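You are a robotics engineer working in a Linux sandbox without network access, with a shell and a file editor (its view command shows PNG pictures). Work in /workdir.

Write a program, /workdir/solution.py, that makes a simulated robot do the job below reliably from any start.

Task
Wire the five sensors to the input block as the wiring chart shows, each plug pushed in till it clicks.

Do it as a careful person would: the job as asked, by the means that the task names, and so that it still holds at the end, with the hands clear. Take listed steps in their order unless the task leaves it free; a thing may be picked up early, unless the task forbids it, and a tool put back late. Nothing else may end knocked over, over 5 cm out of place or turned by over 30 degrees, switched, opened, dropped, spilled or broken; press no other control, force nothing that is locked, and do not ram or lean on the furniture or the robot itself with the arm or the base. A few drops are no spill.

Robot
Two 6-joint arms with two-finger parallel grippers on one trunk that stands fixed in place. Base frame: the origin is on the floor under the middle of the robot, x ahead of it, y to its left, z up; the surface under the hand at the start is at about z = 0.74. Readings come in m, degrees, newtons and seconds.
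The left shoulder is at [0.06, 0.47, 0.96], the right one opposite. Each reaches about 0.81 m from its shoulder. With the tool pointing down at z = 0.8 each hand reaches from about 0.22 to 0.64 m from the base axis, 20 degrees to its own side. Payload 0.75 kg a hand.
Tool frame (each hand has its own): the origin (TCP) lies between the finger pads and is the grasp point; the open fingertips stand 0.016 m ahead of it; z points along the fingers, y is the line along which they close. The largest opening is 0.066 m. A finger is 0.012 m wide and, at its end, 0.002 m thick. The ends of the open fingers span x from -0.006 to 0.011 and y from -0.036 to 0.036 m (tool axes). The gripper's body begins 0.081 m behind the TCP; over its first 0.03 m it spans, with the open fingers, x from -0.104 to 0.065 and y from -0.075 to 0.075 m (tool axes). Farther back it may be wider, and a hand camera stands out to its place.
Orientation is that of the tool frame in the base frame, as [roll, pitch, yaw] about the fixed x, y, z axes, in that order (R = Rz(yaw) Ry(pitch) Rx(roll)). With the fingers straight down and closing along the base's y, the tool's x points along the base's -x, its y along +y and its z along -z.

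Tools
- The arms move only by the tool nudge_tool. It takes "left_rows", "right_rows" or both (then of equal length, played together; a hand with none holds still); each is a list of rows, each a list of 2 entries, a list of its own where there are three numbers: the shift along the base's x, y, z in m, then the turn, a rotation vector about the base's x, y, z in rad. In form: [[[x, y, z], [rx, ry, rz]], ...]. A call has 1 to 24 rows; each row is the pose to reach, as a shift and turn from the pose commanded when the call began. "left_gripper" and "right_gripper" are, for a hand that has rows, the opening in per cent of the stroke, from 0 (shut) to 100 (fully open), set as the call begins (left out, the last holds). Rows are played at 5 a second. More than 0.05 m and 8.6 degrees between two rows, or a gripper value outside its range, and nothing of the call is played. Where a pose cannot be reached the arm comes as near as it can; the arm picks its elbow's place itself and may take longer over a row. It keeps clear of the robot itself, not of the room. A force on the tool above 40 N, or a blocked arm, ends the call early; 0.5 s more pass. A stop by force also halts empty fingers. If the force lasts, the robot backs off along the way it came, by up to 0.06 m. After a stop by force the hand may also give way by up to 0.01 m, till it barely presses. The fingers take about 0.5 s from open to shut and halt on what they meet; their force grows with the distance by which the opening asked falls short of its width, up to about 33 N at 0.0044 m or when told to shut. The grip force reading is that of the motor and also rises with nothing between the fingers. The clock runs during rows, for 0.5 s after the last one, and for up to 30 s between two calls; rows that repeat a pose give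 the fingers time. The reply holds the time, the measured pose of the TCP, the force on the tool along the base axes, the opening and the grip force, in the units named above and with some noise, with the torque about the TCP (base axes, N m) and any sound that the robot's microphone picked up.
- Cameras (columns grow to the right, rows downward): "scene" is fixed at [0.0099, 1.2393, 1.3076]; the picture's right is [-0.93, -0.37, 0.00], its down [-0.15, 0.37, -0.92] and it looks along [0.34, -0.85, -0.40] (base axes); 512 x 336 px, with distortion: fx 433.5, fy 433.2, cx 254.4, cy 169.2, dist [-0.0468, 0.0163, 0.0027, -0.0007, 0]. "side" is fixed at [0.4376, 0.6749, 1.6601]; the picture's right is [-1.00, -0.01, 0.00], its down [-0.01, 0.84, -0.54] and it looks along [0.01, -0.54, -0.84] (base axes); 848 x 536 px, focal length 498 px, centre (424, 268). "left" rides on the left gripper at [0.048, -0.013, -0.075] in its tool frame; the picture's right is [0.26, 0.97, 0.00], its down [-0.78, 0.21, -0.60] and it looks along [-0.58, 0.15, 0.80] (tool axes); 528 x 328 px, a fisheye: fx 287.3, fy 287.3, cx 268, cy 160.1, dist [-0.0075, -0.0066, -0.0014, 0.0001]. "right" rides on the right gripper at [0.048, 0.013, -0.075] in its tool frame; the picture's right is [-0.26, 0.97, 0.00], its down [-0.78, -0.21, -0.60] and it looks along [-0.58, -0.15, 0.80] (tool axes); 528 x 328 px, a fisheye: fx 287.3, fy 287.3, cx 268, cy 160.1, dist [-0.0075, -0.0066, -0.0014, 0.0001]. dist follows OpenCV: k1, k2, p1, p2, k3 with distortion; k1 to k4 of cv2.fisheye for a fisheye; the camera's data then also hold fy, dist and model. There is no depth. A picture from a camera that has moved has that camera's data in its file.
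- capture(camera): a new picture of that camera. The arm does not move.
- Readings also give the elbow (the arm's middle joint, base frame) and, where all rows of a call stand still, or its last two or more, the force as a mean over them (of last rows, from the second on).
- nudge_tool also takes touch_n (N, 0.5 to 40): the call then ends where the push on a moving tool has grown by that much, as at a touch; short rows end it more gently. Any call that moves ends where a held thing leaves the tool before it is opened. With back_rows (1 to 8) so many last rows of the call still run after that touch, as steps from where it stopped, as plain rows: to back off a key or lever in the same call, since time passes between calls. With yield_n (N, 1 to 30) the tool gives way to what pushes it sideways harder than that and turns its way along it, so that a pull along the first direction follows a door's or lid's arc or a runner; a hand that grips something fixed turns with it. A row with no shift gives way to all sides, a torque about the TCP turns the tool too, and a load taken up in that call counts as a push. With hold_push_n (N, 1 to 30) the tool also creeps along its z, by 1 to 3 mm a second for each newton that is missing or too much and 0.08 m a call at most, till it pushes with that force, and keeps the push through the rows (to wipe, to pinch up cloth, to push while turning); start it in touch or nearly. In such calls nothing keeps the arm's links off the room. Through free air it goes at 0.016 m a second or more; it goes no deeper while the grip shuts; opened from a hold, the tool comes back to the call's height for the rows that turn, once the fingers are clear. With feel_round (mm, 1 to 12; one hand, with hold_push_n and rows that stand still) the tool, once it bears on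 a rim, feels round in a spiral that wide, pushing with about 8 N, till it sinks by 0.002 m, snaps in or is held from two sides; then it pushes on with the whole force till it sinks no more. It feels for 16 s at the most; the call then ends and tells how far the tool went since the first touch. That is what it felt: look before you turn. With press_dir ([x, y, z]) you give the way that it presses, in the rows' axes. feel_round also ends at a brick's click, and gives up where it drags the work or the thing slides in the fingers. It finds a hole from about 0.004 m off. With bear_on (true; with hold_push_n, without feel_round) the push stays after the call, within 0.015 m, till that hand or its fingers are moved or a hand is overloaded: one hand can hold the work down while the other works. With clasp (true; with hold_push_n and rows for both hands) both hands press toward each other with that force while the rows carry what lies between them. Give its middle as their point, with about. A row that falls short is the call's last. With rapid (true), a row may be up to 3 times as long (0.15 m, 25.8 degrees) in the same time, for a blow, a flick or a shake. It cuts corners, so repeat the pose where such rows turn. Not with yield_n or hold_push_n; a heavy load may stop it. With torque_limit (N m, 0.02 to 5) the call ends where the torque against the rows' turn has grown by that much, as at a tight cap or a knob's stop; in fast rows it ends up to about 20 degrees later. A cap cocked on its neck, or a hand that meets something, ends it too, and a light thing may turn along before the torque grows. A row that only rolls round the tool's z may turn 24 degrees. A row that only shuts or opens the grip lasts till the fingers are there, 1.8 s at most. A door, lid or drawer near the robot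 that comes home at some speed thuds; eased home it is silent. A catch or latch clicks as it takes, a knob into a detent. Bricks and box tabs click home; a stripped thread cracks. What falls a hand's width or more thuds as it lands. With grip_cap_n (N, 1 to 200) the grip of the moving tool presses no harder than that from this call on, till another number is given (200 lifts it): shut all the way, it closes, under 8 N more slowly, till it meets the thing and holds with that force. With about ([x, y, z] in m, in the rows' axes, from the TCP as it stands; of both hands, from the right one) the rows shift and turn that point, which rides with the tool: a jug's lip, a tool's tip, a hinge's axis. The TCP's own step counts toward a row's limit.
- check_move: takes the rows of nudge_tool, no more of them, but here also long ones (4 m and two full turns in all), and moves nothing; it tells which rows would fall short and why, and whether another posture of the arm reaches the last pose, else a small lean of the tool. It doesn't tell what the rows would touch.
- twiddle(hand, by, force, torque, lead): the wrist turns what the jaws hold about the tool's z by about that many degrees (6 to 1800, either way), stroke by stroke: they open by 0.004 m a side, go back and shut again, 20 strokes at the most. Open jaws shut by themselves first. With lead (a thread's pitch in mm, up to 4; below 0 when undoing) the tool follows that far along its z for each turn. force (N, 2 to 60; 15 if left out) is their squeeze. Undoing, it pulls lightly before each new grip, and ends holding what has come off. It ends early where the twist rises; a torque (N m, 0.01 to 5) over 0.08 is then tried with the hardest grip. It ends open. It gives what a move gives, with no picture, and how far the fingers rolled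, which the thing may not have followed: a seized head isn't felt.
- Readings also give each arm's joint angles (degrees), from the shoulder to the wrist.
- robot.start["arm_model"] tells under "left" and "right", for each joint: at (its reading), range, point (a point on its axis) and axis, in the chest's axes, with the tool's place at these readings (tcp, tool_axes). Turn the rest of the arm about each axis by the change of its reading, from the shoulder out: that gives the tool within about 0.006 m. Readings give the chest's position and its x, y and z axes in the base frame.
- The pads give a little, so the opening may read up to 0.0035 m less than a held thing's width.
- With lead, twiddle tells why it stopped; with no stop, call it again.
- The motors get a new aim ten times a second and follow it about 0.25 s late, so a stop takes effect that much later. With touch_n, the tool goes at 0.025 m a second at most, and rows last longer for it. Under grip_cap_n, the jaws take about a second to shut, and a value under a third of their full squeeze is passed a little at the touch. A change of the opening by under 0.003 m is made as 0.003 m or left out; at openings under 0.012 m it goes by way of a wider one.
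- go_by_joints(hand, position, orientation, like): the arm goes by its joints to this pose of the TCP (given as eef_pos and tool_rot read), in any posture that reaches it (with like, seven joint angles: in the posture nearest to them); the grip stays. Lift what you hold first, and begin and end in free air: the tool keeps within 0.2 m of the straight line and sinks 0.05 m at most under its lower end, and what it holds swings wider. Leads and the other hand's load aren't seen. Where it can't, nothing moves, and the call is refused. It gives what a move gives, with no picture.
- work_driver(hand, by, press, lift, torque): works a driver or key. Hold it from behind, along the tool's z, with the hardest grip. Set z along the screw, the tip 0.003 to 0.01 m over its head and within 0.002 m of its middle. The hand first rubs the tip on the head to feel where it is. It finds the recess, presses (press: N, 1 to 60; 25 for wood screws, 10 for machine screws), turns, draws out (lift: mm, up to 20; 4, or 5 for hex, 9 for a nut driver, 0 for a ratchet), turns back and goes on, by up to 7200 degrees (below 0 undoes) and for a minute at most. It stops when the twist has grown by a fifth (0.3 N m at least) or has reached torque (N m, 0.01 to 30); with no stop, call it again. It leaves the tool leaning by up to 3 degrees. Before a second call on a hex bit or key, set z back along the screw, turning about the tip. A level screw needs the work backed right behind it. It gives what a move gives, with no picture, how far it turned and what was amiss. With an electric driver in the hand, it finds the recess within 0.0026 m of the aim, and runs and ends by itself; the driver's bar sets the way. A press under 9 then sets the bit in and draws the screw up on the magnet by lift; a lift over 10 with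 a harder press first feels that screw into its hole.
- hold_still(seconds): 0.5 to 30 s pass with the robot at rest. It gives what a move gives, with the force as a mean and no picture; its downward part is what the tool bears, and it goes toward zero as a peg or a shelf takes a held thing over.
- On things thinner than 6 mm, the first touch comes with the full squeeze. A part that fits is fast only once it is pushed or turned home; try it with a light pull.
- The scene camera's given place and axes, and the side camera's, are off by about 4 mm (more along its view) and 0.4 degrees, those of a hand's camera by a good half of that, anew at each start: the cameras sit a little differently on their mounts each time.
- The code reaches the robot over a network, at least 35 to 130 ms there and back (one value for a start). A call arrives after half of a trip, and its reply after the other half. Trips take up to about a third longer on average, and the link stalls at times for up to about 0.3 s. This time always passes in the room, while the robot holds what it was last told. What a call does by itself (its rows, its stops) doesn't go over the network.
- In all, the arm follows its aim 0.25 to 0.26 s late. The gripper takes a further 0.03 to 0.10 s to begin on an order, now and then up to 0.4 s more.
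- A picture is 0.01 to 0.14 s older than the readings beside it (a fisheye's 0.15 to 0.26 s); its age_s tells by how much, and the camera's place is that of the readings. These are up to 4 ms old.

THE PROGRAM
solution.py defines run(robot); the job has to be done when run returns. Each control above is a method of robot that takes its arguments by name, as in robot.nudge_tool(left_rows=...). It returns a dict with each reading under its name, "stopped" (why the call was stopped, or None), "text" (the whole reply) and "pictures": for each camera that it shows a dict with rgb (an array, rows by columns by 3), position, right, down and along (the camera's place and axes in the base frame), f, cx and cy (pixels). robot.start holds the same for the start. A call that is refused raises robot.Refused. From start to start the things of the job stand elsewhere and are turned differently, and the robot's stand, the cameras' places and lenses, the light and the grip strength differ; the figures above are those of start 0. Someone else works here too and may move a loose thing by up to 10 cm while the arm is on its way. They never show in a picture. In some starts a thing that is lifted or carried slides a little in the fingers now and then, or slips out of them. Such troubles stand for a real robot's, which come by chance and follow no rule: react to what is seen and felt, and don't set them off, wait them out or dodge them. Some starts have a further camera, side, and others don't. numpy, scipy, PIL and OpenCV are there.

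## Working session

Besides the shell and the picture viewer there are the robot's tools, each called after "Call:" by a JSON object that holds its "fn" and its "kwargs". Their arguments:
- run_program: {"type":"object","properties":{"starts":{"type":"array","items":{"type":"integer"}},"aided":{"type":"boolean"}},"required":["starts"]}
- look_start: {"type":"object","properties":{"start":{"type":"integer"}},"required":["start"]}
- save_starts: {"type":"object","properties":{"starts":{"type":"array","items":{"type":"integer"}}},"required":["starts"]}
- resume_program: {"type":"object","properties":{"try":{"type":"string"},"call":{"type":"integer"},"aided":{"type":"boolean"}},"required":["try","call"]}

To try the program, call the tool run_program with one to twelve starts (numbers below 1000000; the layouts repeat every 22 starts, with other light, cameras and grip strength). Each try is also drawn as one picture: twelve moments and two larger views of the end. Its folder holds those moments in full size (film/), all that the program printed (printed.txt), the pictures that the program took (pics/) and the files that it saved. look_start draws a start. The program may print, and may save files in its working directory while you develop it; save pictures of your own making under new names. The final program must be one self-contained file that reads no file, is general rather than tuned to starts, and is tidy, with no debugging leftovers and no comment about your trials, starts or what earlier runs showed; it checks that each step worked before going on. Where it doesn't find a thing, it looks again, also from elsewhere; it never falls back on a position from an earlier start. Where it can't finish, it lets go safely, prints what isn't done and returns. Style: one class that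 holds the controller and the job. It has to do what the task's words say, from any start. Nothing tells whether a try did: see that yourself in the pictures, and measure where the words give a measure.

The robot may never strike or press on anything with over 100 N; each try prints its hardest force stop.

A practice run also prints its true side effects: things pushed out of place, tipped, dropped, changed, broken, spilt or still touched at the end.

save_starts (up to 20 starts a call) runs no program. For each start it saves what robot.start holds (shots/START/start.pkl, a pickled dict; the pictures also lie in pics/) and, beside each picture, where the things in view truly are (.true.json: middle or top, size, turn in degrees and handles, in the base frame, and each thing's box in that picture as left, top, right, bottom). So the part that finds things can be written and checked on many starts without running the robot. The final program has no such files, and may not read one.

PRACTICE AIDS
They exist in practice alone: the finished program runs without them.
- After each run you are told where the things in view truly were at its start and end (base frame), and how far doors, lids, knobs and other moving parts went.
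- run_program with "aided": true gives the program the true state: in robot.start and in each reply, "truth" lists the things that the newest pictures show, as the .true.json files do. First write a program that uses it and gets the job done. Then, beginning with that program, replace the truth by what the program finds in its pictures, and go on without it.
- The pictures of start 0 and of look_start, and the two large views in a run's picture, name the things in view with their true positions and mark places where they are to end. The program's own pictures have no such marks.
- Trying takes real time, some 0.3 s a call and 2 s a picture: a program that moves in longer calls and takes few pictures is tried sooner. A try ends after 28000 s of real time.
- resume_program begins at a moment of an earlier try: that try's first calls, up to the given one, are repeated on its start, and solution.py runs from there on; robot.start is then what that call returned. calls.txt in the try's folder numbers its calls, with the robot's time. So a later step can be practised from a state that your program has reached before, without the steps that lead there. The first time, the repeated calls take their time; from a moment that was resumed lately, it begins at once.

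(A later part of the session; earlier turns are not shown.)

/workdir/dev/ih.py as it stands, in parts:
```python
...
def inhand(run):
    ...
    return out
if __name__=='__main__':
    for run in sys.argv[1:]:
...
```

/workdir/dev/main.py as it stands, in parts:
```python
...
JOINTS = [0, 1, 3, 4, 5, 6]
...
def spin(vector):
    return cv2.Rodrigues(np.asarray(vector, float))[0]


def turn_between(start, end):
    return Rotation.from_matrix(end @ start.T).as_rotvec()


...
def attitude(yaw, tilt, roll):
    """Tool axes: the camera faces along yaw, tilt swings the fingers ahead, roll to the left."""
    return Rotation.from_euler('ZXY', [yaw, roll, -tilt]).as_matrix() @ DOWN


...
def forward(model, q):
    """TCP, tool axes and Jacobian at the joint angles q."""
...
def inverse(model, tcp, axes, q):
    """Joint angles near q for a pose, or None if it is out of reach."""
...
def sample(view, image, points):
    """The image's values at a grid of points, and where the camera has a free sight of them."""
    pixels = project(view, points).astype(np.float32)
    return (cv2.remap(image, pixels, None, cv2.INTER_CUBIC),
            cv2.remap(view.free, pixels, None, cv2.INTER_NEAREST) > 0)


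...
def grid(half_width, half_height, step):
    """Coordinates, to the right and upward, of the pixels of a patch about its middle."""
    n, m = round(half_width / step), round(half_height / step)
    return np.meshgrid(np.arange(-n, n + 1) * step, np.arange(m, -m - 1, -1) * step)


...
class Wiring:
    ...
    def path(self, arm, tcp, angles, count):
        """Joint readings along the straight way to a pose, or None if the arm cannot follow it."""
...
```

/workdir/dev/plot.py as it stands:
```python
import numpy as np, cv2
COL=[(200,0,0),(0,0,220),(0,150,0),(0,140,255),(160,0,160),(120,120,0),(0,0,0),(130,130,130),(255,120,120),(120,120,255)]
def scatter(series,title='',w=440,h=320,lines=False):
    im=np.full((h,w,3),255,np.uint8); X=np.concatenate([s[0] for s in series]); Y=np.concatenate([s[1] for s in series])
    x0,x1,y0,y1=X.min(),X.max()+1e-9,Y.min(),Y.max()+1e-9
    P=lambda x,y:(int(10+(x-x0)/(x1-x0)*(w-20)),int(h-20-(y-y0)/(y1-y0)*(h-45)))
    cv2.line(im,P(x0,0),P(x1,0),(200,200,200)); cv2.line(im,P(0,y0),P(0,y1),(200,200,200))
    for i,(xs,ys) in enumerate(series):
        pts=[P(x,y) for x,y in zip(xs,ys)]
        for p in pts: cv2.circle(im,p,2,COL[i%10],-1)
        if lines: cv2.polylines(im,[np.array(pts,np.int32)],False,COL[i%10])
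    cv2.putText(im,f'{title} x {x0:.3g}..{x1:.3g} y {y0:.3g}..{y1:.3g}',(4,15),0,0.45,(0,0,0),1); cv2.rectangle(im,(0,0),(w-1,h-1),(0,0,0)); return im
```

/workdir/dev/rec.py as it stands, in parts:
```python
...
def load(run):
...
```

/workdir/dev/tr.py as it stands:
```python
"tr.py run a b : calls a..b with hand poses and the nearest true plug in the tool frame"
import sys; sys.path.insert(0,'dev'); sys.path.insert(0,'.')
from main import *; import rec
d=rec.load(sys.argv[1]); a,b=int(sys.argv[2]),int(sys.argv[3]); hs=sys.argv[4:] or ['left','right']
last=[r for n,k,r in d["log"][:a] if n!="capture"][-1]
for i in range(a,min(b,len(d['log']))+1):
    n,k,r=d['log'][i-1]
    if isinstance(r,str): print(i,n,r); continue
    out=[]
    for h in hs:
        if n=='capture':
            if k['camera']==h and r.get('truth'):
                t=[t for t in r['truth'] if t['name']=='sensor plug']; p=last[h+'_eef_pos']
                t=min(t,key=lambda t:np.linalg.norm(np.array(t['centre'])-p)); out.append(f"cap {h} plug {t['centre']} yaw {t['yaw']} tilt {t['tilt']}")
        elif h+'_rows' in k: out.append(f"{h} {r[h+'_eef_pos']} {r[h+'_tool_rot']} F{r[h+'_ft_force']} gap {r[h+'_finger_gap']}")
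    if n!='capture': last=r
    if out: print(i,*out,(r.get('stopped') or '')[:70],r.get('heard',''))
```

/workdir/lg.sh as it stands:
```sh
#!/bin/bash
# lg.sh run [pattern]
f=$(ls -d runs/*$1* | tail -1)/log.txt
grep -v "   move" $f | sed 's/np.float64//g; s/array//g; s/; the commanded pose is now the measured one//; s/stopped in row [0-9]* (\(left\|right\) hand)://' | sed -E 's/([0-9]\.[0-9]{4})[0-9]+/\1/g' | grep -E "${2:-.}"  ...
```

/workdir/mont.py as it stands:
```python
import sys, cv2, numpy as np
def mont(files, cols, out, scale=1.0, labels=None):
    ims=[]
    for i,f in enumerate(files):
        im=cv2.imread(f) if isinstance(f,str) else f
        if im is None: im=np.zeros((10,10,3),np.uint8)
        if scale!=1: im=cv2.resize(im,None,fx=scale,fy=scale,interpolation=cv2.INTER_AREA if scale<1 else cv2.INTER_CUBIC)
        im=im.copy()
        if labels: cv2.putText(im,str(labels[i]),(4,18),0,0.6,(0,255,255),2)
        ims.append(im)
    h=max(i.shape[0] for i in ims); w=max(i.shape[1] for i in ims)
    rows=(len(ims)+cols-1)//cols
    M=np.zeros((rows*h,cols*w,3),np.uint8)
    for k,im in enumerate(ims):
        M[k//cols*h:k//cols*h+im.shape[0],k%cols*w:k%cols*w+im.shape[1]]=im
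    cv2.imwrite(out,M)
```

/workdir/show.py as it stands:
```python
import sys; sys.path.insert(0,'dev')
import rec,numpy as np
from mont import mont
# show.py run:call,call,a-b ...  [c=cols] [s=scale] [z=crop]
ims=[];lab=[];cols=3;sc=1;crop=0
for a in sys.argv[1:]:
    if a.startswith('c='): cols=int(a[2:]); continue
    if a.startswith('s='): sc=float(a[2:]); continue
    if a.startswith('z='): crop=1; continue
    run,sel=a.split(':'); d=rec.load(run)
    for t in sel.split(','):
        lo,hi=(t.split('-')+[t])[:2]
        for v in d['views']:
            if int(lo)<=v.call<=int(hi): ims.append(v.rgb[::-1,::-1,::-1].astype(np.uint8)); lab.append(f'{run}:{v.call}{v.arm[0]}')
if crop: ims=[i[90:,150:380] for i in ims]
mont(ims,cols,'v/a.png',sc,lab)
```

```bash
cd /workdir; cat > dev/stops.py <<'E'
import sys,pickle,glob
for run in sys.argv[1:]:
    d=pickle.load(open(sorted(glob.glob('runs/*'+run))[-1]+'/rec.pkl','rb'))
    for i,(n,k,r) in enumerate(d['log']):
        if isinstance(r,str): print(run,i+1,'REFUSED',r[:150])
        elif r.get('stopped') or (r.get('heard') and r['heard']!='snap'): print(run,i+1,[x[0] for x in k if 'rows' in x],(r['stopped'] or '')[:140],r.get('heard'))
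E
python dev/stops.py 013_start{2,4,7,8} 011_start{3,10}; grep -E "^\[(13[0-9]|14[01])\]" runs/013_start4/log.txt | sed 's/np.float64//g' | cut -c1-220; python dev/tr.py 013_start2 149 156 right | cut -c1-150;  ./lg.sh 013_start7 "pick|tug|lowest|=====" 200 | head -24
```

```text
013_start2 156 ['r'] stopped in row 3 (right hand): the arm was blocked; the commanded pose is now the measured one snap
013_start7 206 ['l'] stopped in row 4 (left hand): the force on the tool passed its limit at 50 N (the readings are from after the stop); the commanded pose is n None
011_start3 76 ['l'] stopped in row 4 (left hand): it sank and bears again, or is held from two sides; the commanded pose is now the measured one snap
011_start3 84 ['r'] stopped in row 4 (right hand): it sank and bears again, or is held from two sides; the commanded pose is now the measured one snap
011_start3 129 ['l'] stopped in row 4 (left hand): it sank and bears again, or is held from two sides; the commanded pose is now the measured one None
011_start3 139 ['r'] stopped in row 4 (right hand): it sank and bears again, or is held from two sides; the commanded pose is now the measured one snap
011_start3 235 ['l'] stopped in row 3 (left hand): the arm was blocked; the commanded pose is now the measured one None
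011_start3 247 ['l'] stopped in row 5 (left hand): the arm was blocked; the commanded pose is now the measured one None
011_start3 291 ['l'] stopped in row 4 (left hand): the arm was blocked; the commanded pose is now the measured one None
011_start3 303 ['l'] stopped in row 5 (left hand): the arm was blocked; the commanded pose is now the measured one None
011_start3 347 ['l'] stopped in row 3 (left hand): the arm was blocked; the commanded pose is now the measured one None
011_start3 359 ['l'] stopped in row 5 (left hand): the arm was blocked; the commanded pose is now the measured one None
011_start3 403 ['l'] stopped in row 4 (left hand): the arm was blocked; the commanded pose is now the measured one None
011_start3 415 ['l'] stopped in row 5 (left hand): the arm was blocked; the commanded pose is now the measured one None
011_start3 459 ['l'] stopped in row 4 (left hand): the arm was blocked; the commanded pose is now the measured one None
011_start3 471 ['l'] stopped in row 5 (left hand): the arm was blocked; the commanded pose is now the measured one None
011_start10 78 ['l'] stopped in row 4 (left hand): the force on the tool passed its limit at 40 N (the readings are from after the stop); the commanded pose is n snap
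011_start10 86 ['r'] stopped in row 4 (right hand): it sank and bears again, or is held from two sides; the commanded pose is now the measured one snap
011_start10 130 ['l'] stopped in row 4 (left hand): it sank and bears again, or is held from two sides; the commanded pose is now the measured one snap
011_start10 138 ['r'] stopped in row 4 (right hand): it sank and bears again, or is held from two sides; the commanded pose is now the measured one snap
011_start10 182 ['l'] stopped in row 4 (left hand): it sank and bears again, or is held from two sides; the commanded pose is now the measured one snap
011_start10 190 ['r'] stopped in row 4 (right hand): it sank and bears again, or is held from two sides; the commanded pose is now the measured one snap
011_start10 234 ['l'] stopped in row 4 (left hand): it sank and bears again, or is held from two sides; the commanded pose is now the measured one snap
011_start10 242 ['r'] stopped in row 4 (right hand): it sank and bears again, or is held from two sides; the commanded pose is now the measured one snap
011_start10 260 ['r'] stopped in row 1 (right hand): the force on the tool passed its limit at 40 N (the readings are from after the stop); the commanded pose is  None
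011_start10 337 ['l'] stopped in row 4 (left hand): it sank and bears again, or is held from two sides; the commanded pose is now the measured one snap
011_start10 345 ['r'] stopped in row 4 (right hand): it sank and bears again, or is held from two sides; the commanded pose is now the measured one snap
[131]    move 1 True [('left', [0.414, 0.394, 0.825], [84.0, 10.0, -0.0], [3.6, 1.0, -4.7]), ('right', [0.425, -0.236, 0.825], [-76.0, 10.0, 0.0], [-0.3, 0.2, -3.4])]  
[134]    move 1 True [('left', [0.47, 0.399, 0.825], [0.0, 10.0, 0.0], [0.1, -2.7, 1.4]), ('right', [0.451, -0.094, 0.825], [-0.0, 10.0, 0.0], [1.9, -0.7, -0.5])]  
[137]    move 1 True [('left', [0.472, 0.399, 0.799], [0.0, 10.0, 0.0], [-1.8, 2.2, -1.8])]  
[138]    move 1 True [('left', [0.483, 0.399, 0.799], [0.0, 10.0, 0.0], [0.1, -1.3, 1.4])]  
[139]    move 1 True [('left', [0.492, 0.399, 0.799], [0.0, 10.0, 0.0], [1.8, -2.3, -1.3])]  
[141] push left 0 0  None [-26.2  -1.8  -1.9] [-0.5 -1.   0.1] [-11.   0.   2.] [0.01, -0.23, -0.02]
149 cap right plug [0.488, -0.041, 0.791] yaw -105.0 tilt 91  
150 right [0.4909, -0.0481, 0.7995] [176.1, 8.4, 177.4] F[-7.4, -6.7, 3.2] gap 0.0125  
151 right [0.4919, -0.0478, 0.7995] [176.1, 8.5, 177.6] F[-9.0, -5.0, 1.4] gap 0.0125  
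152 right [0.4932, -0.0475, 0.7992] [176.1, 8.8, 178.0] F[-14.6, -5.0, 0.4] gap 0.0125  
153 right [0.4943, -0.0472, 0.7989] [176.1, 8.9, 178.0] F[-24.9, -11.4, 0.0] gap 0.0125  
154 right [0.4949, -0.0471, 0.7989] [176.2, 8.9, 178.1] F[-30.0, -11.9, 0.5] gap 0.0125  
155 right [0.4955, -0.0469, 0.7987] [176.3, 9.0, 178.1] F[-30.9, -10.2, -0.9] gap 0.0125  
156 right [0.499, -0.0487, 0.7996] [176.3, 9.6, 178.5] F[-10.8, -11.0, -1.7] gap 0.0125 stopped in row 3 (right hand): the arm was blocked; the comman
[35] ===== AIR 1
[45] pick right (([ 0.4866, -0.3157,  0.747 ]), -89, (0.93)) {'cost': (0.0), 'tcp': ([ 0.4865, -0.3134,  0.7572]), 'angles': ((-1.5541), (0.1745), (0.0)), 'opening': (0.024)}
[50]   lowest -0.0008 gap 0.0126 place [-0.0008  0.0002  0.0106]
[59] tug [((0.0276), (0.671))]
[67] tug [((0.0341), (0.669))]
[75] tug [((0.0309), (0.667))]
[77] pick left (([0.4802, 0.2594, 0.747 ]), 92, (0.92)) {'cost': (0.8125), 'tcp': ([0.4793, 0.2567, 0.7594]), 'angles': ((1.6019), (0.1745), (-0.2094)), 'opening': (0.0205)}
[83]   lowest -0.001 gap 0.0122 place [-0.0016  0.0034  0.0126]
[116] ===== BEAM 2
[126] pick right (([ 0.4678, -0.2358,  0.747 ]), -89, (0.92)) {'cost': (0.0), 'tcp': ([ 0.4677, -0.2336,  0.7572]), 'angles': ((-1.5457), (0.1745), (0.0)), 'opening': (0.024)}
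[131]   lowest -0.0007 gap 0.0126 place [-0.0017  0.0007  0.0104]
[138] tug [((0.0305), (0.673))]
[140] pick left (([0.4408, 0.405 , 0.747 ]), 94, (0.92)) {'cost': (0.1406), 'tcp': ([0.4397  , 0.4025  , 0.7586]), 'angles': ((1.6398), (0.1745), (-0.1047)), 'opening': (0.024)}
[145]   lowest -0.0015 gap 0.0126 place [-0.0015  0.0018  0.0116]
[178] ===== SPEED 3
[188] pick right (([ 0.4784, -0.169 ,  0.747 ]), -90, (0.92)) {'cost': (0.0), 'tcp': ([ 0.4784 , -0.1667,  0.7572]), 'angles': ((-1.5716), (0.1745), (0.0)), 'opening': (0.024)}
[193]   lowest -0.0008 gap 0.0126 place [-0.0003  0.0019  0.0103]
[200] tug [((0.0287), (0.673))]
[202] pick left (([0.4636, 0.4742, 0.747 ]), 89, (0.75)) {'cost': (0.5625), 'tcp': ([0.4608, 0.4715, 0.7598]), 'angles': ((1.5561), (0.1745), (-0.2094)), 'opening': (0.024)}
[207]   lowest 0.0124 gap 0.0 place [0.0047 0.0041 0.0239]
[216] tug [((0.0313), (0.673))]
[218] pick left (([0.4637, 0.4429, 0.747 ]), 89, (0.81)) {'cost': (0.5625), 'tcp': ([0.4609, 0.4403, 0.7598]), 'angles': ((1.5573), (0.1745), (-0.2094)), 'opening': (0.024)}
[223]   lowest -0.0013 gap 0.0122 place [-0.0024  0.0004  0.0131]
[256] ===== GUARD 4
```

```bash
cd /workdir; cat > /tmp/a.py <<'E'
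import sys,pickle; sys.path.insert(0,'dev'); sys.path.insert(0,'.')
from main import *; import rec
d=rec.load(sys.argv[1]); h=sys.argv[2]; a,b=int(sys.argv[3]),int(sys.argv[4])
arm=d['arms'][h]; prev=None; np.set_printoptions(linewidth=200,suppress=True)
for i,(n,k,r) in enumerate(d['log'],1):
    if n!='nudge_tool': continue
    p=np.array(r[h+'_eef_pos']); R=Rotation.from_euler('xyz',r[h+'_tool_rot'],degrees=True).as_matrix()
    q0=np.radians(r[h+'_joint angles'])[JOINTS]; q=inverse(arm.model,p,R,q0)
    if h+'_rows' in k and a<=i<=b:
        s,t=k[h+'_rows'][-1]; qc=inverse(arm.model,prev[0]+s,spin(t)@prev[1],q0)
        J=forward(arm.model,q)[2]
        print(i,len(k[h+'_rows']),'cmd',np.degrees(qc-prev[2]).round(2),'short',np.degrees(qc-q).round(2),'fric',(-J[:3,:3].T@np.array(r.get(h+'_mean force',r[h+'_ft_force']))).round(1), ((prev[0]+s-p)*1e3).round(1))
    prev=p,R,q
E
python /tmp/a.py 013_start4 left 100 142; python /tmp/a.py 013_start7 left 200 208;  python dev/tr.py 013_start7 202 208 left | cut -c1-150
```

```text
101 18 cmd [-18.51 -29.71   8.06  26.89  28.19  64.74] short [-1.53 -1.3   3.56  2.42 -2.25 -2.6 ] fric [0.5 0.1 2.3] [-5.9  2.5 -7.7]
105 6 cmd [ -6.34  18.63 -22.15   2.01   6.19  -5.24] short [ 0.07  1.23 -1.23  0.05  0.62 -0.12] fric [-0.5 -0.7 -2.3] [ 3.6 -0.7 -2.9]
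119 6 cmd [  5.37 -20.18  25.32   0.35  -7.77   2.72] short [ 0.33 -0.97  0.25 -0.32 -0.03  0.55] fric [0.7 0.  2.1] [-2.5 -0.7  4. ]
121 6 cmd [ -5.07  20.17 -25.93  -0.89   8.18  -2.13] short [-0.3   1.   -1.3  -0.25  1.09  0.04] fric [-0.7 -0.8 -2.4] [ 2.4  3.  -1.1]
123 8 cmd [ -2.63  -1.85  31.35   3.4  -23.98 -19.07] short [ 0.04  0.95  0.24  0.48 -0.88 -0.38] fric [0.  1.2 1. ] [ 0.5 -1.  -6.9]
125 8 cmd [ 18.21   3.     5.86 -38.48 -11.98  39.19] short [ 0.28 -0.04 -0.33 -0.12  0.72  0.17] fric [-0.   1.2  1.2] [-0.1 -1.1  1.7]
126 4 cmd [ 0.08  5.32  0.78 -1.25 -5.79  2.58] short [ 0.08  0.15 -0.06  0.03 -0.03  0.15] fric [-0.1  1.3  1.2] [ 0.  -0.6 -0.7]
127 4 cmd [ 0.    2.64 -0.18 -0.73 -2.55  1.16] short [-0.03 -0.14 -0.15 -0.02 -0.52  0.22] fric [ 0.2  0.3 -1. ] [ 3.2 -1.   1.1]
128 5 cmd [ 0.    2.87  0.17 -1.03 -3.42  1.52] short [ 0.06  0.44  0.17 -0.32 -0.34  0.43] fric [ 0.1  3.7 -0.8] [-1.5  0.4 -3.2]
129 2 cmd [-0.  0. -0. -0.  0.  0.] short [-0.01 -0.03  0.06  0.   -0.02  0.1 ] fric [ 0.2  3.9 -1.9] [-0.3  0.1  0. ]
131 6 cmd [  2.16 -10.46  -3.19   3.39  12.13  -2.3 ] short [ 0.28 -1.98 -0.5   0.13  1.18 -0.49] fric [ 0.2 -2.  -1.2] [ 3.5 -2.6 14.5]
134 20 cmd [ -6.17   2.04  -2.59   8.46 -11.33 -96.09] short [ 0.46  0.61  1.5  -3.62 -2.7   3.14] fric [-0.1 -0.5 -2.3] [-1.4  4.9 -9.4]
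137 4 cmd [ 0.47  3.55  1.98 -2.83 -5.5   2.4 ] short [ 0.36 -0.26  0.88  0.08 -0.67  0.23] fric [0.1 1.3 0.9] [-3.7 -2.2 -1.4]
138 4 cmd [-0.43  1.25 -3.38  0.66  1.   -0.56] short [-0.45  0.36 -1.04  0.2   0.74 -0.27] fric [-0.1 -0.6 -2.4] [4.3 2.3 1.4]
139 4 cmd [-0.31  1.51 -2.47  0.15  1.36 -0.52] short [-0.16 -0.31  0.18  0.04  0.54 -0.16] fric [-0.2 -0.5 -2.3] [-2.   1.6  1.3]
141 5 cmd [-0.39  0.5  -1.34  0.05  1.24 -0.4 ] short [-0.25 -0.13 -0.1  -0.28 -0.76  0.42] fric [-0.7 -0.9 -3.8] [4.  1.8 1.7]
142 5 cmd [-0.28 -0.23 -0.43 -0.16 -0.48  0.  ] short [-0.3  -0.35 -0.19 -0.19 -0.81 -0.18] fric [-0.9 -1.1 -4.1] [5.5 1.7 3.9]
201 7 cmd [ -4.05   7.24  17.41   2.08 -20.5  -14.1 ] short [ 0.13  0.05  0.66  0.24 -0.42 -0.18] fric [-0.   1.1  0.8] [-2.2 -1.8 -3.2]
203 8 cmd [ 16.8   -5.89  19.39 -42.46 -29.91  42.24] short [ 0.09  0.19 -0.14 -0.53  0.15  0.27] fric [-0.2  1.   1.1] [ 0.4  0.5 -0.5]
204 4 cmd [-0.33  5.61  0.95 -3.49 -6.23  4.47] short [-0.36  0.28 -0.43  0.48  0.11 -0.45] fric [-0.1  1.2  1. ] [ 1.7  1.7 -0.4]
205 4 cmd [-0.07  2.81 -1.11 -1.35 -2.3   1.64] short [ 0.23  0.33 -0.44 -1.02 -0.6   1.25] fric [ 0.3  2.3 -2.4] [ 4.7 -1.1  0. ]
206 5 cmd [ 0.33  3.36  1.06 -3.52 -3.33  4.06] short [ 0.08  2.65  0.13  0.38 -1.54 -0.01] fric [-0.3  2.  -1.1] [ -5.5  -2.6 -18.4]
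207 2 cmd [-0.  0. -0.  0.  0. -0.] short [ 0.3   0.06  0.27 -0.59 -0.01  0.42] fric [ 0.3  0.4 -0.5] [-1.8 -1.1 -1.2]
208 2 cmd [-0.  0. -0. -0.  0.  0.] short [ 0.12 -0.01 -0.16 -0.61 -0.03  0.99] fric [ 0.3  1.  -0.9] [ 1.7 -0.1  0.9]
202 cap left plug [0.499, 0.449, 0.79] yaw 91.0 tilt 90  
203 left [0.4591, 0.4673, 0.8313] [-167.9, 8.4, -87.1] F[0.2, 0.8, 3.4] gap 0.0244  
204 left [0.4584, 0.4686, 0.7931] [-167.7, 8.7, -86.6] F[1.1, -0.7, 2.6] gap 0.0244  
205 left [0.4615, 0.4691, 0.7794] [-167.9, 8.4, -86.6] F[-12.4, -0.3, 11.4] gap 0.0231  
206 left [0.4603, 0.4712, 0.7731] [-167.0, 9.3, -86.3] F[-6.5, -0.7, 7.9] gap 0.0229 stopped in row 4 (left hand): the force on the tool passed its li
207 left [0.4621, 0.4723, 0.7743] [-166.8, 9.0, -85.9] F[0.3, 0.3, 1.1] gap 0.0  
208 left [0.4604, 0.4724, 0.7734] [-167.2, 8.9, -86.3] F[-5.9, 0.4, 4.2] gap 0.0229  
```

```bash
cd /workdir; python show.py 013_start7:200-202,218 011_start10:255 c=2 s=1.4; python dev/tr.py 011_start10 255 262 right | cut -c1-150
```

```text
255 cap right plug [0.359, -0.376, 0.747] yaw 177.0 tilt 90  
256 right [0.3589, -0.3732, 0.826] [179.5, 9.2, 83.4] F[-5.2, -2.3, 1.1] gap 0.0241  
257 right [0.3571, -0.3729, 0.7914] [179.8, 9.2, 82.6] F[1.8, 0.0, 3.5] gap 0.0241  
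258 right [0.3576, -0.3727, 0.7739] [179.7, 9.2, 82.6] F[1.0, 0.5, 3.3] gap 0.0241  
259 right [0.3574, -0.3728, 0.7571] [180.0, 9.7, 83.0] F[-12.4, -5.5, 25.8] gap 0.0238  
260 right [0.3571, -0.3723, 0.7574] [180.0, 9.8, 83.6] F[1.5, 1.2, 4.2] gap 0.0126 stopped in row 1 (right hand): the force on the tool passed its lim
261 cap right plug [0.358, -0.376, 0.747] yaw 176.0 tilt 90  
262 right [0.3559, -0.3731, 0.771] [-179.6, 10.0, 83.4] F[-0.3, -0.6, -5.6] gap 0.0146  
```

View /workdir/v/a.png

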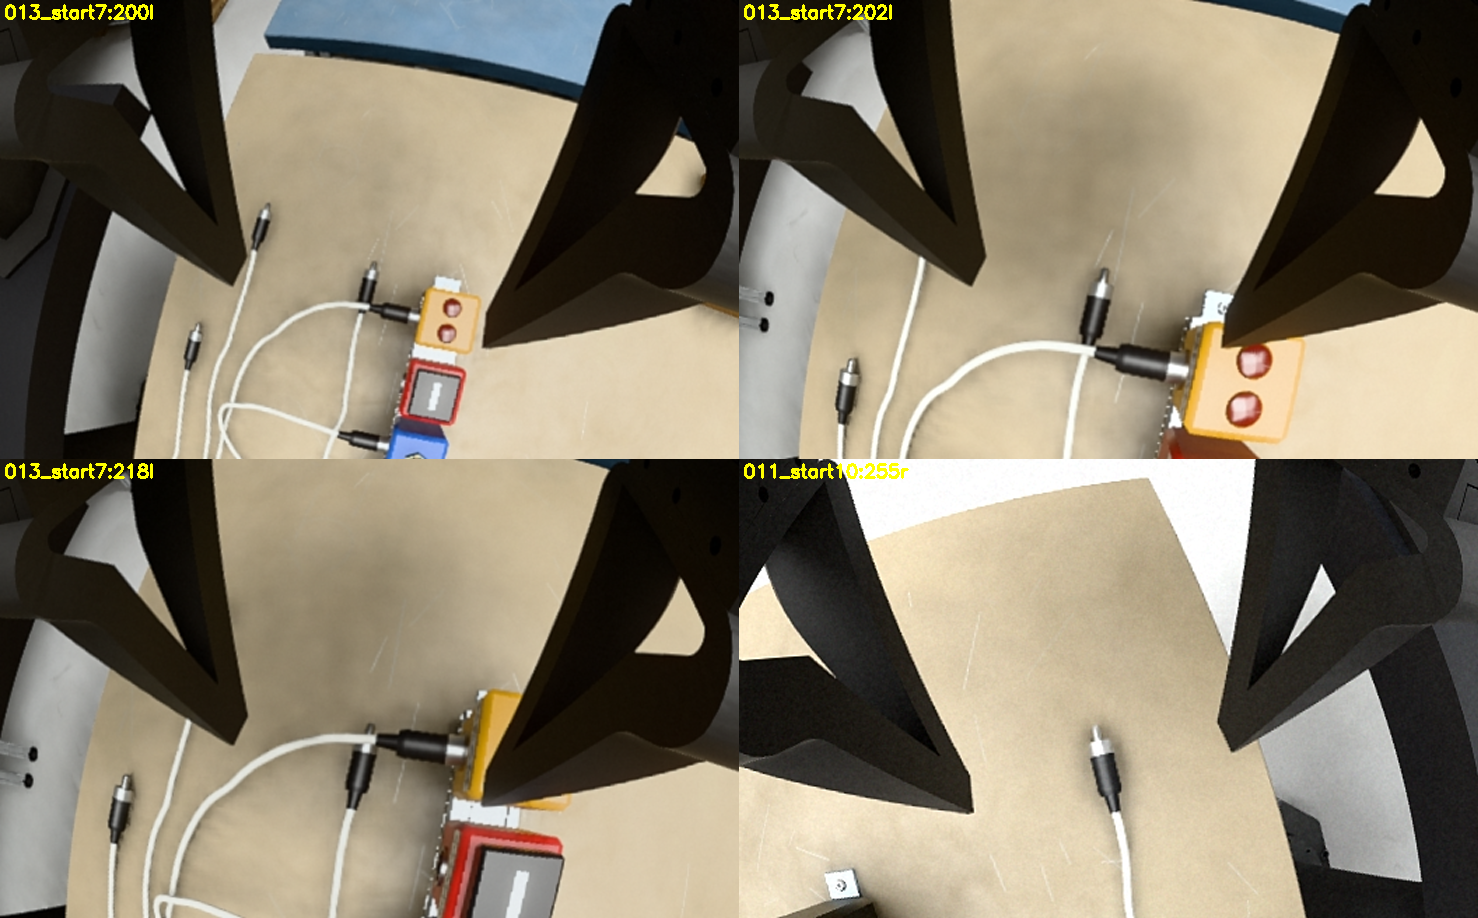

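```bash
cd /workdir; cat > dev/t12.py <<'E'
import sys,pickle; sys.path.insert(0,'dev'); sys.path.insert(0,'.')
from main import *; import rec
from plot import scatter; from mont import mont
np.set_printoptions(linewidth=200,suppress=True); ax=[[] for j in range(6)]
for run in sys.argv[1:]:
  d=rec.load(run)
  for h in ('left','right'):
    arm=d['arms'][h]; prev=None; S=[];C=[];D=[];A=[]; last=np.zeros(6)
    for i,(n,k,r) in enumerate(d['log'],1):
        if n!='nudge_tool': continue
        p=np.array(r[h+'_eef_pos']); R=Rotation.from_euler('xyz',r[h+'_tool_rot'],degrees=True).as_matrix()
        q0=np.radians(r[h+'_joint angles'])[JOINTS]; q=inverse(arm.model,p,R,q0)
        if q is None: q=q0
        if h+'_rows' in k and prev:
            s,t=k[h+'_rows'][-1]; qc=inverse(arm.model,prev[0]+s,spin(t)@prev[1],q0)
            dq=np.degrees(q-prev[2]); now=np.where(abs(dq)>0.3,np.sign(dq),np.nan)
            free=p[2]>0.765 and prev[0][2]>0.765 and p[0]<d['extra']['faces']['rail'][0]-0.025 and not r['stopped']
            if qc is not None and free and np.linalg.norm(t)<0.2 and np.linalg.norm(s)<0.1: S.append(np.degrees(qc-q)); C.append(now-last); D.append(dq); A.append(np.linalg.norm(s))
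            last=now if free else now*np.nan
        prev=p,R,q
    S,C,D=map(np.array,(S,C,D)); out=[]
    for j in range(6):
        m=np.isfinite(C[:,j]); 
        if (C[m,j]!=0).sum()<3: out.append('   -     '); continue
        b=S[m,j]@C[m,j]/(C[m,j]@C[m,j]); out.append(f'{b:.2f}±{np.std(S[m,j]-b*C[m,j]):.2f}')
        ax[j].append((D[m,j],S[m,j]-b*C[m,j]))
    print(run,h[0],len(S),*out)
mont([scatter(a,str(j)) for j,a in enumerate(ax)],3,'v/a.png')
E
python dev/t12.py 011_start{2,3,4,7,8,10} 013_start{7,8}
```

```text
011_start2 l 47    -      0.73±0.19 0.38±0.28 0.16±0.38 0.15±0.33 0.22±0.49
011_start2 r 159 0.13±0.20 0.58±0.40 0.30±0.48 0.02±0.33 0.15±0.33 0.09±0.42
011_start3 l 89 0.13±0.10 0.33±0.49 0.31±0.35 -0.03±0.48 0.04±0.29 0.06±0.38
011_start3 r 11    -         -      0.26±0.54 0.11±0.22 0.10±0.30 0.21±0.30
011_start4 l 50 0.43±1.17 0.53±1.07 0.37±1.33 -0.03±0.51 0.15±1.18 0.11±1.07
011_start4 r 72 0.18±0.19 0.58±0.40 0.21±0.37 0.08±0.32 0.13±0.33 0.08±0.34
011_start7 l 45 0.07±0.10 0.65±0.27 0.35±0.35 0.17±0.28 0.16±0.31 0.15±0.40
011_start7 r 126 0.09±0.17 0.52±0.43 0.24±0.48 0.06±0.33 0.19±0.36 0.13±0.48
011_start8 l 15 0.10±0.08    -      0.37±0.31 0.12±0.22 0.12±0.32 0.22±0.25
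011_start8 r 106 0.10±0.12 0.76±0.51 0.18±0.38 -0.04±0.37 0.18±0.28 0.06±0.30
011_start10 l 29 0.13±0.14 0.59±0.30 0.40±0.27 0.17±0.21 0.18±0.39 0.20±0.32
011_start10 r 43 0.22±0.23    -      0.22±0.43 0.15±0.25 0.14±0.39 0.20±0.32
013_start7 l 44 0.08±0.11 0.22±0.28 0.39±0.28 0.18±0.37 0.26±0.33 0.20±0.46
013_start7 r 43 0.11±0.10    -      0.24±0.33 0.16±0.23 0.16±0.30 0.17±0.31
013_start8 l 23 0.09±0.16    -      0.39±0.38 0.11±0.17 0.25±0.34 0.21±0.27
013_start8 r 29 0.16±0.12    -      0.21±0.33 0.16±0.23 0.18±0.28 0.18±0.22
```

View /workdir/v/a.png

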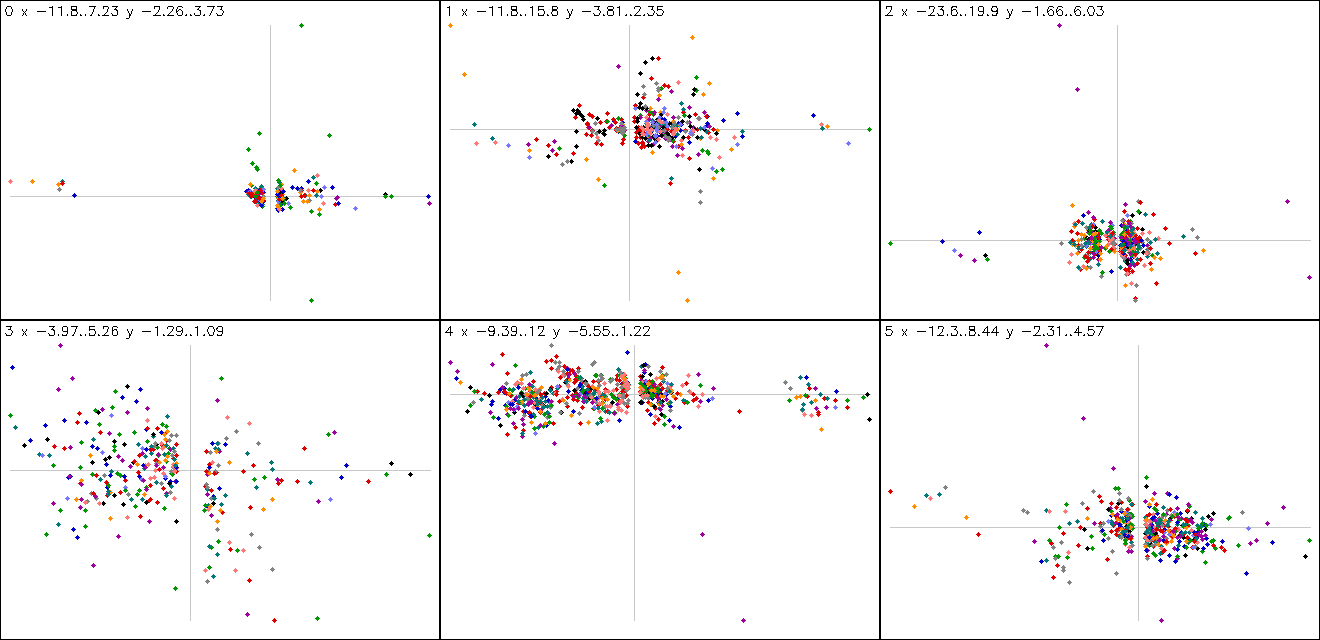

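```bash
cd /workdir; cat > dev/t13.py <<'E'
import sys; sys.path.insert(0,'dev'); sys.path.insert(0,'.')
from main import *; import rec; from ih import inhand; from mont import mont
def strip(view,mount,held,half=0.001):
    camera = Record(**{**vars(view), 'place': view.seat + mount, 'axes': view.seat_axes, 'free': np.ones(view.rgb.shape[:2], np.uint8)})
    axis = attitude(0, held.tilt, 0)[0]
    u, v = grid(0.045, half, 0.00025)
    patch, _ = sample(camera, camera.rgb, held.place + u[..., None] * axis + v[..., None] * [0, 1, 0])
    return camera, axis, u[0], patch
def edges(view,mount,held):
    camera,axis,u,patch=strip(view,mount,held)
    step=np.gradient(cv2.GaussianBlur(np.log(patch.max(-1).mean(0)+12)[None],(0,0),2.5)[0])/0.25
    eye=camera.place-held.place; behind=eye@axis; above=np.linalg.norm(eye-behind*axis); out=[]
    for along,radius,sign in ((-0.025,0.0025,-1),(0.0075,0.0068,1)):
        due=along+(along-behind)*radius/(above-radius)
        s=sign*step*(abs(u-due)<0.010); i=s.argmax(); out+=[(u[i]-due)*1e3,s[i]]
    return out
if __name__=='__main__':
  ims=[];lab=[]
  for run in sys.argv[1:]:
    vs=inhand(run)
    for side in ('left','right'):
        line=''
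        for v in vs:
            if v.arm!=side: continue
            if v.tag=='grasp':
                if 'lif' in line: print(line)
                line=f'{run[-2:]} {side[0]} {v.call:4d} '
            e=edges(v,v.A.mount,v.held); line+=f"|{v.tag[:3]} {v.true['tilt'] if v.true else 0:3d} {e[0]:4.1f} {e[2]:4.1f} ({e[1]:.1f} {e[3]:.1f})"
        if 'lif' in line: print(line)
E
python dev/t13.py 011_start{2,4,7,10} 013_start8
```

```text
t2 l   65 |gra  90 -1.3 -1.9 (0.8 0.7)|lif  90 -0.3 -1.1 (0.8 0.7)|car  88 -0.8 -1.3 (0.7 0.4)|soc  90 -0.6 -1.1 (0.7 0.4)|fai 106 -8.6 -7.8 (0.9 0.9)
t2 l  259 |gra  90 -1.4 -2.0 (0.7 1.1)|lif  90 -1.4 -2.0 (0.7 1.0)|car  88 -0.6 -1.2 (1.0 0.5)|soc  90 -0.3 -0.9 (1.0 0.5)|fai  83  0.7 -1.2 (0.9 0.7)
t2 l  414 |gra  90 -1.4 -2.0 (0.9 0.6)|lif  91 -1.6 -2.0 (0.8 0.6)|car  90 -0.9 -1.2 (0.8 0.4)|soc  91 -1.1 -1.2 (0.9 0.4)|sea  91 -1.1 -0.7 (0.9 0.6)
t2 l  581 |gra  90 -1.3 -2.1 (1.0 0.7)|lif  90 -1.6 -2.7 (0.9 0.8)|car  89 -0.6 -1.3 (0.9 0.4)|soc  90 -0.8 -1.6 (0.7 0.5)|sea  90 -1.8 -1.6 (0.9 0.6)
t2 r   51 |gra  90  0.1 -0.2 (1.0 0.8)|lif  90 -0.1 -0.5 (1.0 0.7)|car  90  0.9  0.9 (0.9 0.4)|soc  91  0.9  0.6 (1.0 0.4)|fai 106 -2.6  0.9 (0.8 0.8)
t2 r  227 |gra  90 -1.2 -1.5 (1.0 0.8)|lif  90 -0.9 -0.9 (1.0 0.8)|car  89 -0.1  0.1 (1.0 0.5)|soc  91 -0.4 -0.4 (0.8 0.5)|fai  94 -2.4 -0.7 (0.9 0.6)
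t2 r  400 |gra  90  0.4 -0.1 (1.0 0.6)|lif  90  0.2 -0.4 (1.1 0.6)|car  89  1.2  1.0 (0.9 0.4)|soc  91  0.7  0.4 (1.0 0.5)|fai 105 -2.8  0.2 (0.9 0.7)
t2 r  567 |gra  90 -0.1 -0.4 (1.0 0.6)|lif  90 -0.4 -0.7 (0.9 0.6)|car  89  0.4  0.4 (0.9 0.5)|soc  90  0.1  0.1 (0.9 0.5)|fai 105 -3.3  0.2 (0.9 0.7)
t4 l   67 |gra  90 -0.2 -1.9 (1.0 0.6)|lif  91 -0.7 -2.5 (0.7 0.5)|car  88 -0.9 -2.7 (0.8 0.3)|soc  90 -0.7 -2.5 (0.9 0.5)|fai 100 -9.2 -9.8 (0.8 0.7)
t4 l  125 |gra  90  0.6 -0.7 (0.7 0.6)|lif  90  0.3 -1.0 (0.7 0.6)|car  88  0.3 -0.8 (0.9 0.3)|soc  90  0.3 -1.1 (1.0 0.5)|fai  95 -7.9 -8.8 (0.8 0.7)
t4 l  166 |gra  89  1.1 -0.0 (0.7 0.4)|lif  88  1.1  0.2 (0.7 0.3)|car  89  1.1 -0.3 (0.9 0.2)|soc  88  1.3  0.2 (0.8 0.5)|fai  83 -2.2 -4.6 (0.9 0.7)
t4 l  348 |gra  90  1.1 -0.5 (0.7 0.5)|lif  90  1.4  0.1 (0.7 0.5)|car  89  0.6 -0.8 (0.8 0.3)|soc  90  0.6 -0.8 (0.9 0.6)|sea  93 -1.7 -1.5 (0.8 0.7)
t4 l  423 |gra  90  1.6  0.6 (0.8 0.7)|lif  90  1.4  0.6 (0.8 0.7)|car  88  0.8  0.0 (0.8 0.3)|soc  90  1.1  0.6 (0.9 0.4)|sea  90 -1.2 -1.2 (0.9 0.8)
t4 r   51 |gra  90  1.5  0.1 (1.1 0.8)|lif  90  1.5  0.4 (1.1 0.8)|car  89  1.8  1.0 (0.9 0.3)|soc  91  1.8  0.9 (1.0 0.5)|fai  94 -1.7 -0.8 (0.9 0.7)
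t4 r  111 |gra  88  2.2  0.8 (1.1 0.7)|lif  88  2.2  0.6 (1.1 0.7)|car  87  2.5  1.4 (0.9 0.3)|soc  89  2.2  0.8 (1.0 0.5)|sea  92  1.0  1.6 (1.1 0.8)
t4 r  192 |gra  90  0.7 -0.7 (1.0 0.7)|lif  90  0.2 -1.0 (1.0 0.6)|car  88  0.2 -1.0 (0.9 0.3)|soc  90  0.5 -0.8 (1.0 0.5)|fai  91 -1.5 -1.5 (0.9 0.7)
t4 r  362 |gra  90  1.1 -0.5 (1.2 0.7)|lif  90  1.3  0.1 (1.2 0.7)|car  88  1.3  0.1 (1.0 0.3)|soc  90  1.3  0.6 (1.0 0.5)|fai  88  0.8 -0.2 (1.1 0.5)
t4 r  403 |gra  90  1.7  0.6 (1.1 0.6)|lif  90  1.7  0.5 (1.1 0.6)|car  89  1.7  0.6 (1.0 0.3)|soc  90  2.0  1.1 (1.0 0.5)|sea  93 -3.8 -3.2 (0.9 0.9)
t7 l   82 |gra  90 -0.5 -0.9 (0.8 0.6)|lif  91 -0.5 -0.9 (0.8 0.6)|car  88 -1.3 -1.7 (0.8 0.5)|soc  90 -1.3 -1.7 (0.8 0.5)|sea  90 -3.8 -3.0 (0.9 0.6)
t7 l  221 |gra  90 -0.2 -0.4 (1.0 0.7)|lif  90 -0.2 -0.4 (0.9 0.7)|car  88 -0.7 -0.7 (0.8 0.6)|soc  90 -1.0 -1.5 (0.8 0.5)|sea  90 -4.0 -2.9 (0.8 0.6)
t7 l  268 |gra  90  0.3  0.4 (0.9 0.8)|lif  90  0.3  0.4 (1.0 0.8)|car  89 -0.7 -1.0 (0.8 0.6)|soc  90 -0.5 -0.4 (0.9 0.6)|sea  90 -3.2 -2.7 (0.9 0.7)
t7 l  426 |gra  90 -0.3 -0.3 (0.9 0.7)|lif  90 -0.0 -0.3 (0.9 0.7)|car  89 -1.3 -1.4 (0.8 0.6)|soc  90 -1.0 -1.1 (0.8 0.6)|sea  91 -4.5 -3.6 (0.8 0.7)
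t7 l 1010 |gra  90 -0.3 -0.6 (0.9 0.5)|lif  90 -0.3 -0.6 (0.8 0.5)|car  90 -0.5 -0.6 (0.8 0.5)|soc  90 -0.5 -0.6 (0.7 0.6)|sea  90 -2.0 -1.1 (0.9 0.7)
t7 r   51 |gra  90 -0.6 -0.9 (0.9 0.8)|lif  90 -0.3 -0.9 (1.0 0.7)|car  89 -1.3 -1.7 (0.6 0.5)|soc  91 -0.8 -1.2 (0.6 0.5)|fai 108 -4.3 -1.7 (0.4 1.0)
t7 r  201 |gra  90 -0.9 -1.5 (1.0 0.7)|lif  90 -0.9 -1.5 (1.0 0.7)|car  88 -1.4 -2.3 (0.7 0.6)|soc  91 -1.4 -2.3 (0.6 0.5)|fai 104 -5.9 -3.9 (0.5 0.8)
t7 r  282 |gra  90 -0.6 -1.2 (1.0 0.7)|lif  90 -0.6 -1.2 (1.0 0.7)|car  89 -1.1 -1.5 (0.5 0.6)|soc  91 -0.8 -1.4 (0.6 0.5)|sea  92 -2.8 -2.2 (0.9 0.6)
t7 r  440 |gra  90 -1.4 -2.1 (1.0 0.8)|lif  90 -1.4 -2.4 (1.0 0.8)|car  89 -1.9 -2.7 (0.7 0.5)|soc  90 -2.4 -3.2 (0.6 0.5)|sea  89 -5.9 -5.9 (0.9 0.6)
t7 r  942 |gra  90 -1.1 -1.9 (1.1 0.7)|lif  90 -0.8 -1.6 (0.9 0.6)|car  89 -0.3 -1.1 (0.8 0.6)|soc  90 -0.3 -1.0 (0.8 0.6)|sea  88 -1.3 -2.3 (0.9 0.6)
10 l   67 |gra  90 -1.4 -2.2 (0.7 0.8)|lif  90 -1.6 -2.5 (0.7 0.8)|car  87 -2.1 -3.3 (1.0 0.3)|soc  90 -1.9 -3.0 (0.9 0.5)|sea  88 -4.6 -5.3 (1.0 0.8)
10 l  105 |gra  90 -0.4 -0.7 (0.8 0.7)|lif  90 -0.4 -0.7 (0.7 0.7)|car  88 -1.7 -2.0 (0.8 0.3)|soc  90 -0.9 -1.4 (0.9 0.5)|sea  90 -2.9 -2.5 (1.0 0.7)
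10 l  171 |gra  90 -0.6 -1.3 (0.7 0.8)|lif  90 -0.6 -1.3 (0.7 0.8)|car  91 -1.9 -2.3 (0.9 0.4)|soc  93 -1.6 -2.1 (0.9 0.4)|sea  90 -2.1 -2.3 (0.9 0.9)
10 l  209 |gra  90 -1.1 -1.6 (0.7 0.8)|lif  90 -0.9 -1.3 (0.8 0.8)|car  88 -1.4 -1.9 (0.9 0.3)|soc  90 -1.4 -2.1 (1.0 0.6)|sea  88 -2.2 -2.7 (1.0 0.7)
10 l  326 |gra  90  3.6 -3.4 (0.9 0.7)|lif  90 -1.6 -3.1 (0.7 0.7)|car  87 -2.2 -4.2 (1.0 0.3)|soc  90 -1.9 -3.7 (1.0 0.5)|sea  86 -3.9 -5.7 (1.0 0.8)
10 r   51 |gra  90  1.6  1.0 (1.0 0.9)|lif  90  1.5  1.3 (0.9 0.9)|car  89  1.5  1.0 (0.9 0.4)|soc  91  1.8  1.5 (1.0 0.5)|sea  90  1.5  1.5 (1.1 0.9)
10 r  119 |gra  90  0.6  0.0 (1.0 0.9)|lif  90  0.0 -0.5 (0.9 0.9)|car  91 -0.5 -0.3 (0.9 0.4)|soc  93 -0.2 -0.3 (0.8 0.5)|sea  90  0.0 -0.0 (0.9 1.0)
10 r  157 |gra  90  1.2  0.3 (1.1 1.0)|lif  90  1.0  0.1 (1.0 1.0)|car  88  1.2  0.3 (0.9 0.3)|soc  90  1.5  0.6 (1.0 0.5)|sea  91  0.7  0.8 (0.9 0.9)
10 r  223 |gra  90  0.5 -0.3 (1.0 0.9)|lif  91  0.3 -0.8 (1.0 0.9)|car  89  0.5 -0.1 (1.0 0.4)|soc  91  0.5 -0.3 (0.9 0.5)|sea  91 -0.2  0.1 (1.0 1.0)
10 r  286 |gra  90  1.0  0.5 (1.1 1.0)|lif  90  0.7  0.2 (1.0 0.9)|car  90  1.0  0.4 (1.1 0.3)|soc  91  1.2  1.0 (1.0 0.6)|sea  87 -0.5 -0.8 (1.0 1.0)
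t8 l   65 |gra  90 -1.8 -1.9 (0.8 0.6)|lif  90 -1.5 -1.6 (0.7 0.6)|car  88 -2.3 -2.4 (0.7 0.4)|soc  90 -2.3 -2.2 (0.7 0.5)|sea  90 -1.8 -1.9 (0.7 0.5)
t8 l  126 |gra  90 -1.8 -2.4 (0.8 0.7)|lif  90 -1.8 -1.8 (0.8 0.7)|car  88 -2.1 -2.1 (0.8 0.4)|soc  90 -2.0 -2.1 (0.8 0.5)|sea  90 -2.3 -2.7 (0.7 0.6)
t8 l  187 |gra  90 -1.6 -2.4 (0.7 0.7)|lif  90 -1.0 -1.8 (0.7 0.7)|car  88 -1.6 -2.1 (0.8 0.4)|soc  90 -1.8 -2.4 (0.8 0.5)|sea  90 -1.6 -2.4 (0.8 0.6)
t8 l  234 |gra  90 -1.6 -2.4 (0.8 0.7)|lif  90 -1.3 -1.6 (0.8 0.7)|car  88 -1.8 -2.4 (0.6 0.4)|soc  90 -1.8 -2.2 (0.8 0.5)|sea  90 -1.8 -2.4 (0.8 0.6)
t8 l  310 |gra  90 -1.8 -2.4 (0.8 0.7)|lif  90 -1.8 -2.1 (0.8 0.7)|car  88 -2.3 -2.7 (0.6 0.4)|soc  90 -2.3 -3.0 (0.7 0.4)|sea  91 -2.3 -2.7 (0.7 0.5)
t8 r   51 |gra  90  0.2 -1.2 (0.9 0.7)|lif  90 -0.0 -1.7 (1.0 0.7)|car  89  0.2 -0.9 (0.6 0.3)|soc  90  0.2 -0.9 (0.8 0.4)|sea  92 -0.3 -0.9 (0.8 0.5)
t8 r  112 |gra  90 -1.0 -2.6 (1.0 0.7)|lif  91 -1.0 -3.2 (0.9 0.7)|car  88 -1.0 -2.6 (0.7 0.4)|soc  90 -1.0 -2.6 (0.8 0.5)|sea  92 -1.0 -2.4 (0.8 0.5)
t8 r  173 |gra  90  0.0 -1.5 (0.9 0.7)|lif  90  0.0 -1.5 (0.9 0.7)|car  89  0.3 -1.5 (0.7 0.4)|soc  90  0.3 -1.0 (0.7 0.4)|sea  91  0.3 -1.2 (0.7 0.5)
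t8 r  248 |gra  90 -1.0 -2.6 (1.0 0.8)|lif  90 -0.7 -2.3 (1.0 0.8)|car  88 -0.5 -1.9 (0.8 0.4)|soc  90 -1.0 -2.1 (0.7 0.4)|sea  91 -0.7 -1.6 (0.7 0.5)
t8 r  296 |gra  90 -0.5 -2.3 (1.0 0.8)|lif  90 -0.3 -2.0 (1.0 0.7)|car  89 -0.0 -1.5 (0.7 0.4)|soc  90 -0.0 -1.5 (0.7 0.4)|sea  91 -0.0 -1.2 (0.7 0.5)
```

```bash
cd /workdir; cat > /tmp/a.py <<'E'
import sys; sys.path.insert(0,'dev'); sys.path.insert(0,'.')
from main import *; import rec
np.set_printoptions(linewidth=200,suppress=True)
d=rec.load('011_start2'); v0=[v for v in d['views'] if v.arm=='left'][0]
for v in [v for v in d['views'] if v.arm=='left'][:32]:
    r=d['log'][v.call-1][2]
    print(v.call,getattr(v,'tag',''),(v.seat*1e3).round(1),np.degrees(turn_between(v0.seat_axes,v.seat_axes)).round(2),[k for k in r if 'left' in k][:2])
print(d['log'][v.call-1][2]['text'][:600])
print({k:x for k,x in d['log'][v.call-1][2]['pictures']['left'].items() if k!='rgb'})
E
python /tmp/a.py
```

```text
2  [ 48.  -13.2 -75.7] [0. 0. 0.] []
5  [ 47.3 -13.  -75.9] [-0.05 -0.    0.01] []
8  [ 47.1 -13.3 -75.6] [-0.05 -0.05  0.05] []
11  [ 47.3 -13.1 -75.4] [-0.   -0.03  0.1 ] []
14  [ 47.7 -13.1 -75.9] [-0.06 -0.03  0.06] []
17  [ 47.3 -12.9 -75.8] [-0.03 -0.04  0.02] []
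20  [ 47.4 -13.2 -76.1] [-0.05  0.02  0.06] []
23  [ 47.3 -13.2 -75.7] [-0.03 -0.01  0.05] []
26  [ 47.6 -13.3 -75.5] [-0.05 -0.05  0.01] []
30  [ 47.3 -13.5 -75.6] [-0.1  -0.07  0.06] []
32  [ 47.2 -13.2 -75.9] [-0.08  0.01  0.07] []
34  [ 47.  -13.3 -75.4] [-0.02 -0.05  0.05] []
37  [ 48.7 -12.8 -75.6] [ 0.   -0.05  0.07] []
41  [ 48.5 -12.7 -75.6] [-0.04 -0.08  0.07] []
55  [ 48.6 -12.7 -75.5] [ 0.02 -0.09  0.04] []
57  [ 48.3 -12.4 -75.8] [ 0.03 -0.04  0.07] []
59  [ 48.3 -12.8 -75.8] [-0.04 -0.02  0.03] []
65 grasp [ 48.2 -13.  -76. ] [ 0.02 -0.06 -0.01] []
67 lifted [ 48.  -12.8 -76.5] [ 0.02 -0.09  0.  ] []
70 carried [ 47.6 -13.2 -75.8] [-0.    0.    0.06] []
75 socket [ 47.3 -13.  -75.7] [ 0.01 -0.01  0.02] []
77 failed [ 47.6 -13.3 -75.5] [-0.06 -0.05  0.02] []
94  [ 48.3 -12.8 -75.7] [ 0.02 -0.06  0.06] []
99  [ 48.6 -12.9 -75.7] [ 0.06 -0.06  0.01] []
103  [ 47.8 -13.2 -75.7] [-0.01 -0.04 -0.01] []
109 grasp [ 47.7 -13.4 -75.7] [-0.08 -0.07  0.07] []
151  [ 48.6 -12.9 -75.7] [-0.   -0.03  0.08] []
155  [ 48.5 -12.9 -75.5] [ 0.05 -0.1   0.04] []
159  [ 48.3 -13.3 -75.5] [-0.1  -0.07  0.06] []
165 grasp [ 47.8 -13.4 -75.7] [-0.05 -0.05  0.08] []
207  [ 48.5 -12.8 -75.7] [ 0.02 -0.03  0.05] []
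211  [ 48.5 -12.7 -75.5] [-0.03 -0.01  0.01] []
taken
{'position': array([0.4987, 0.4298, 1.0976]), 'right': array([-0.976 , -0.2088,  0.062 ]), 'down': array([-0.1791,  0.9313,  0.3173]), 'along': array([-0.1239,  0.2986, -0.9463]), 'f': 287.3, 'cx': 268.0, 'cy': 160.1, 'fy': 287.3, 'dist': array([-0.0075, -0.0066, -0.0014,  0.0001]), 'model': 'fisheye', 'age_s': 0.249}
```

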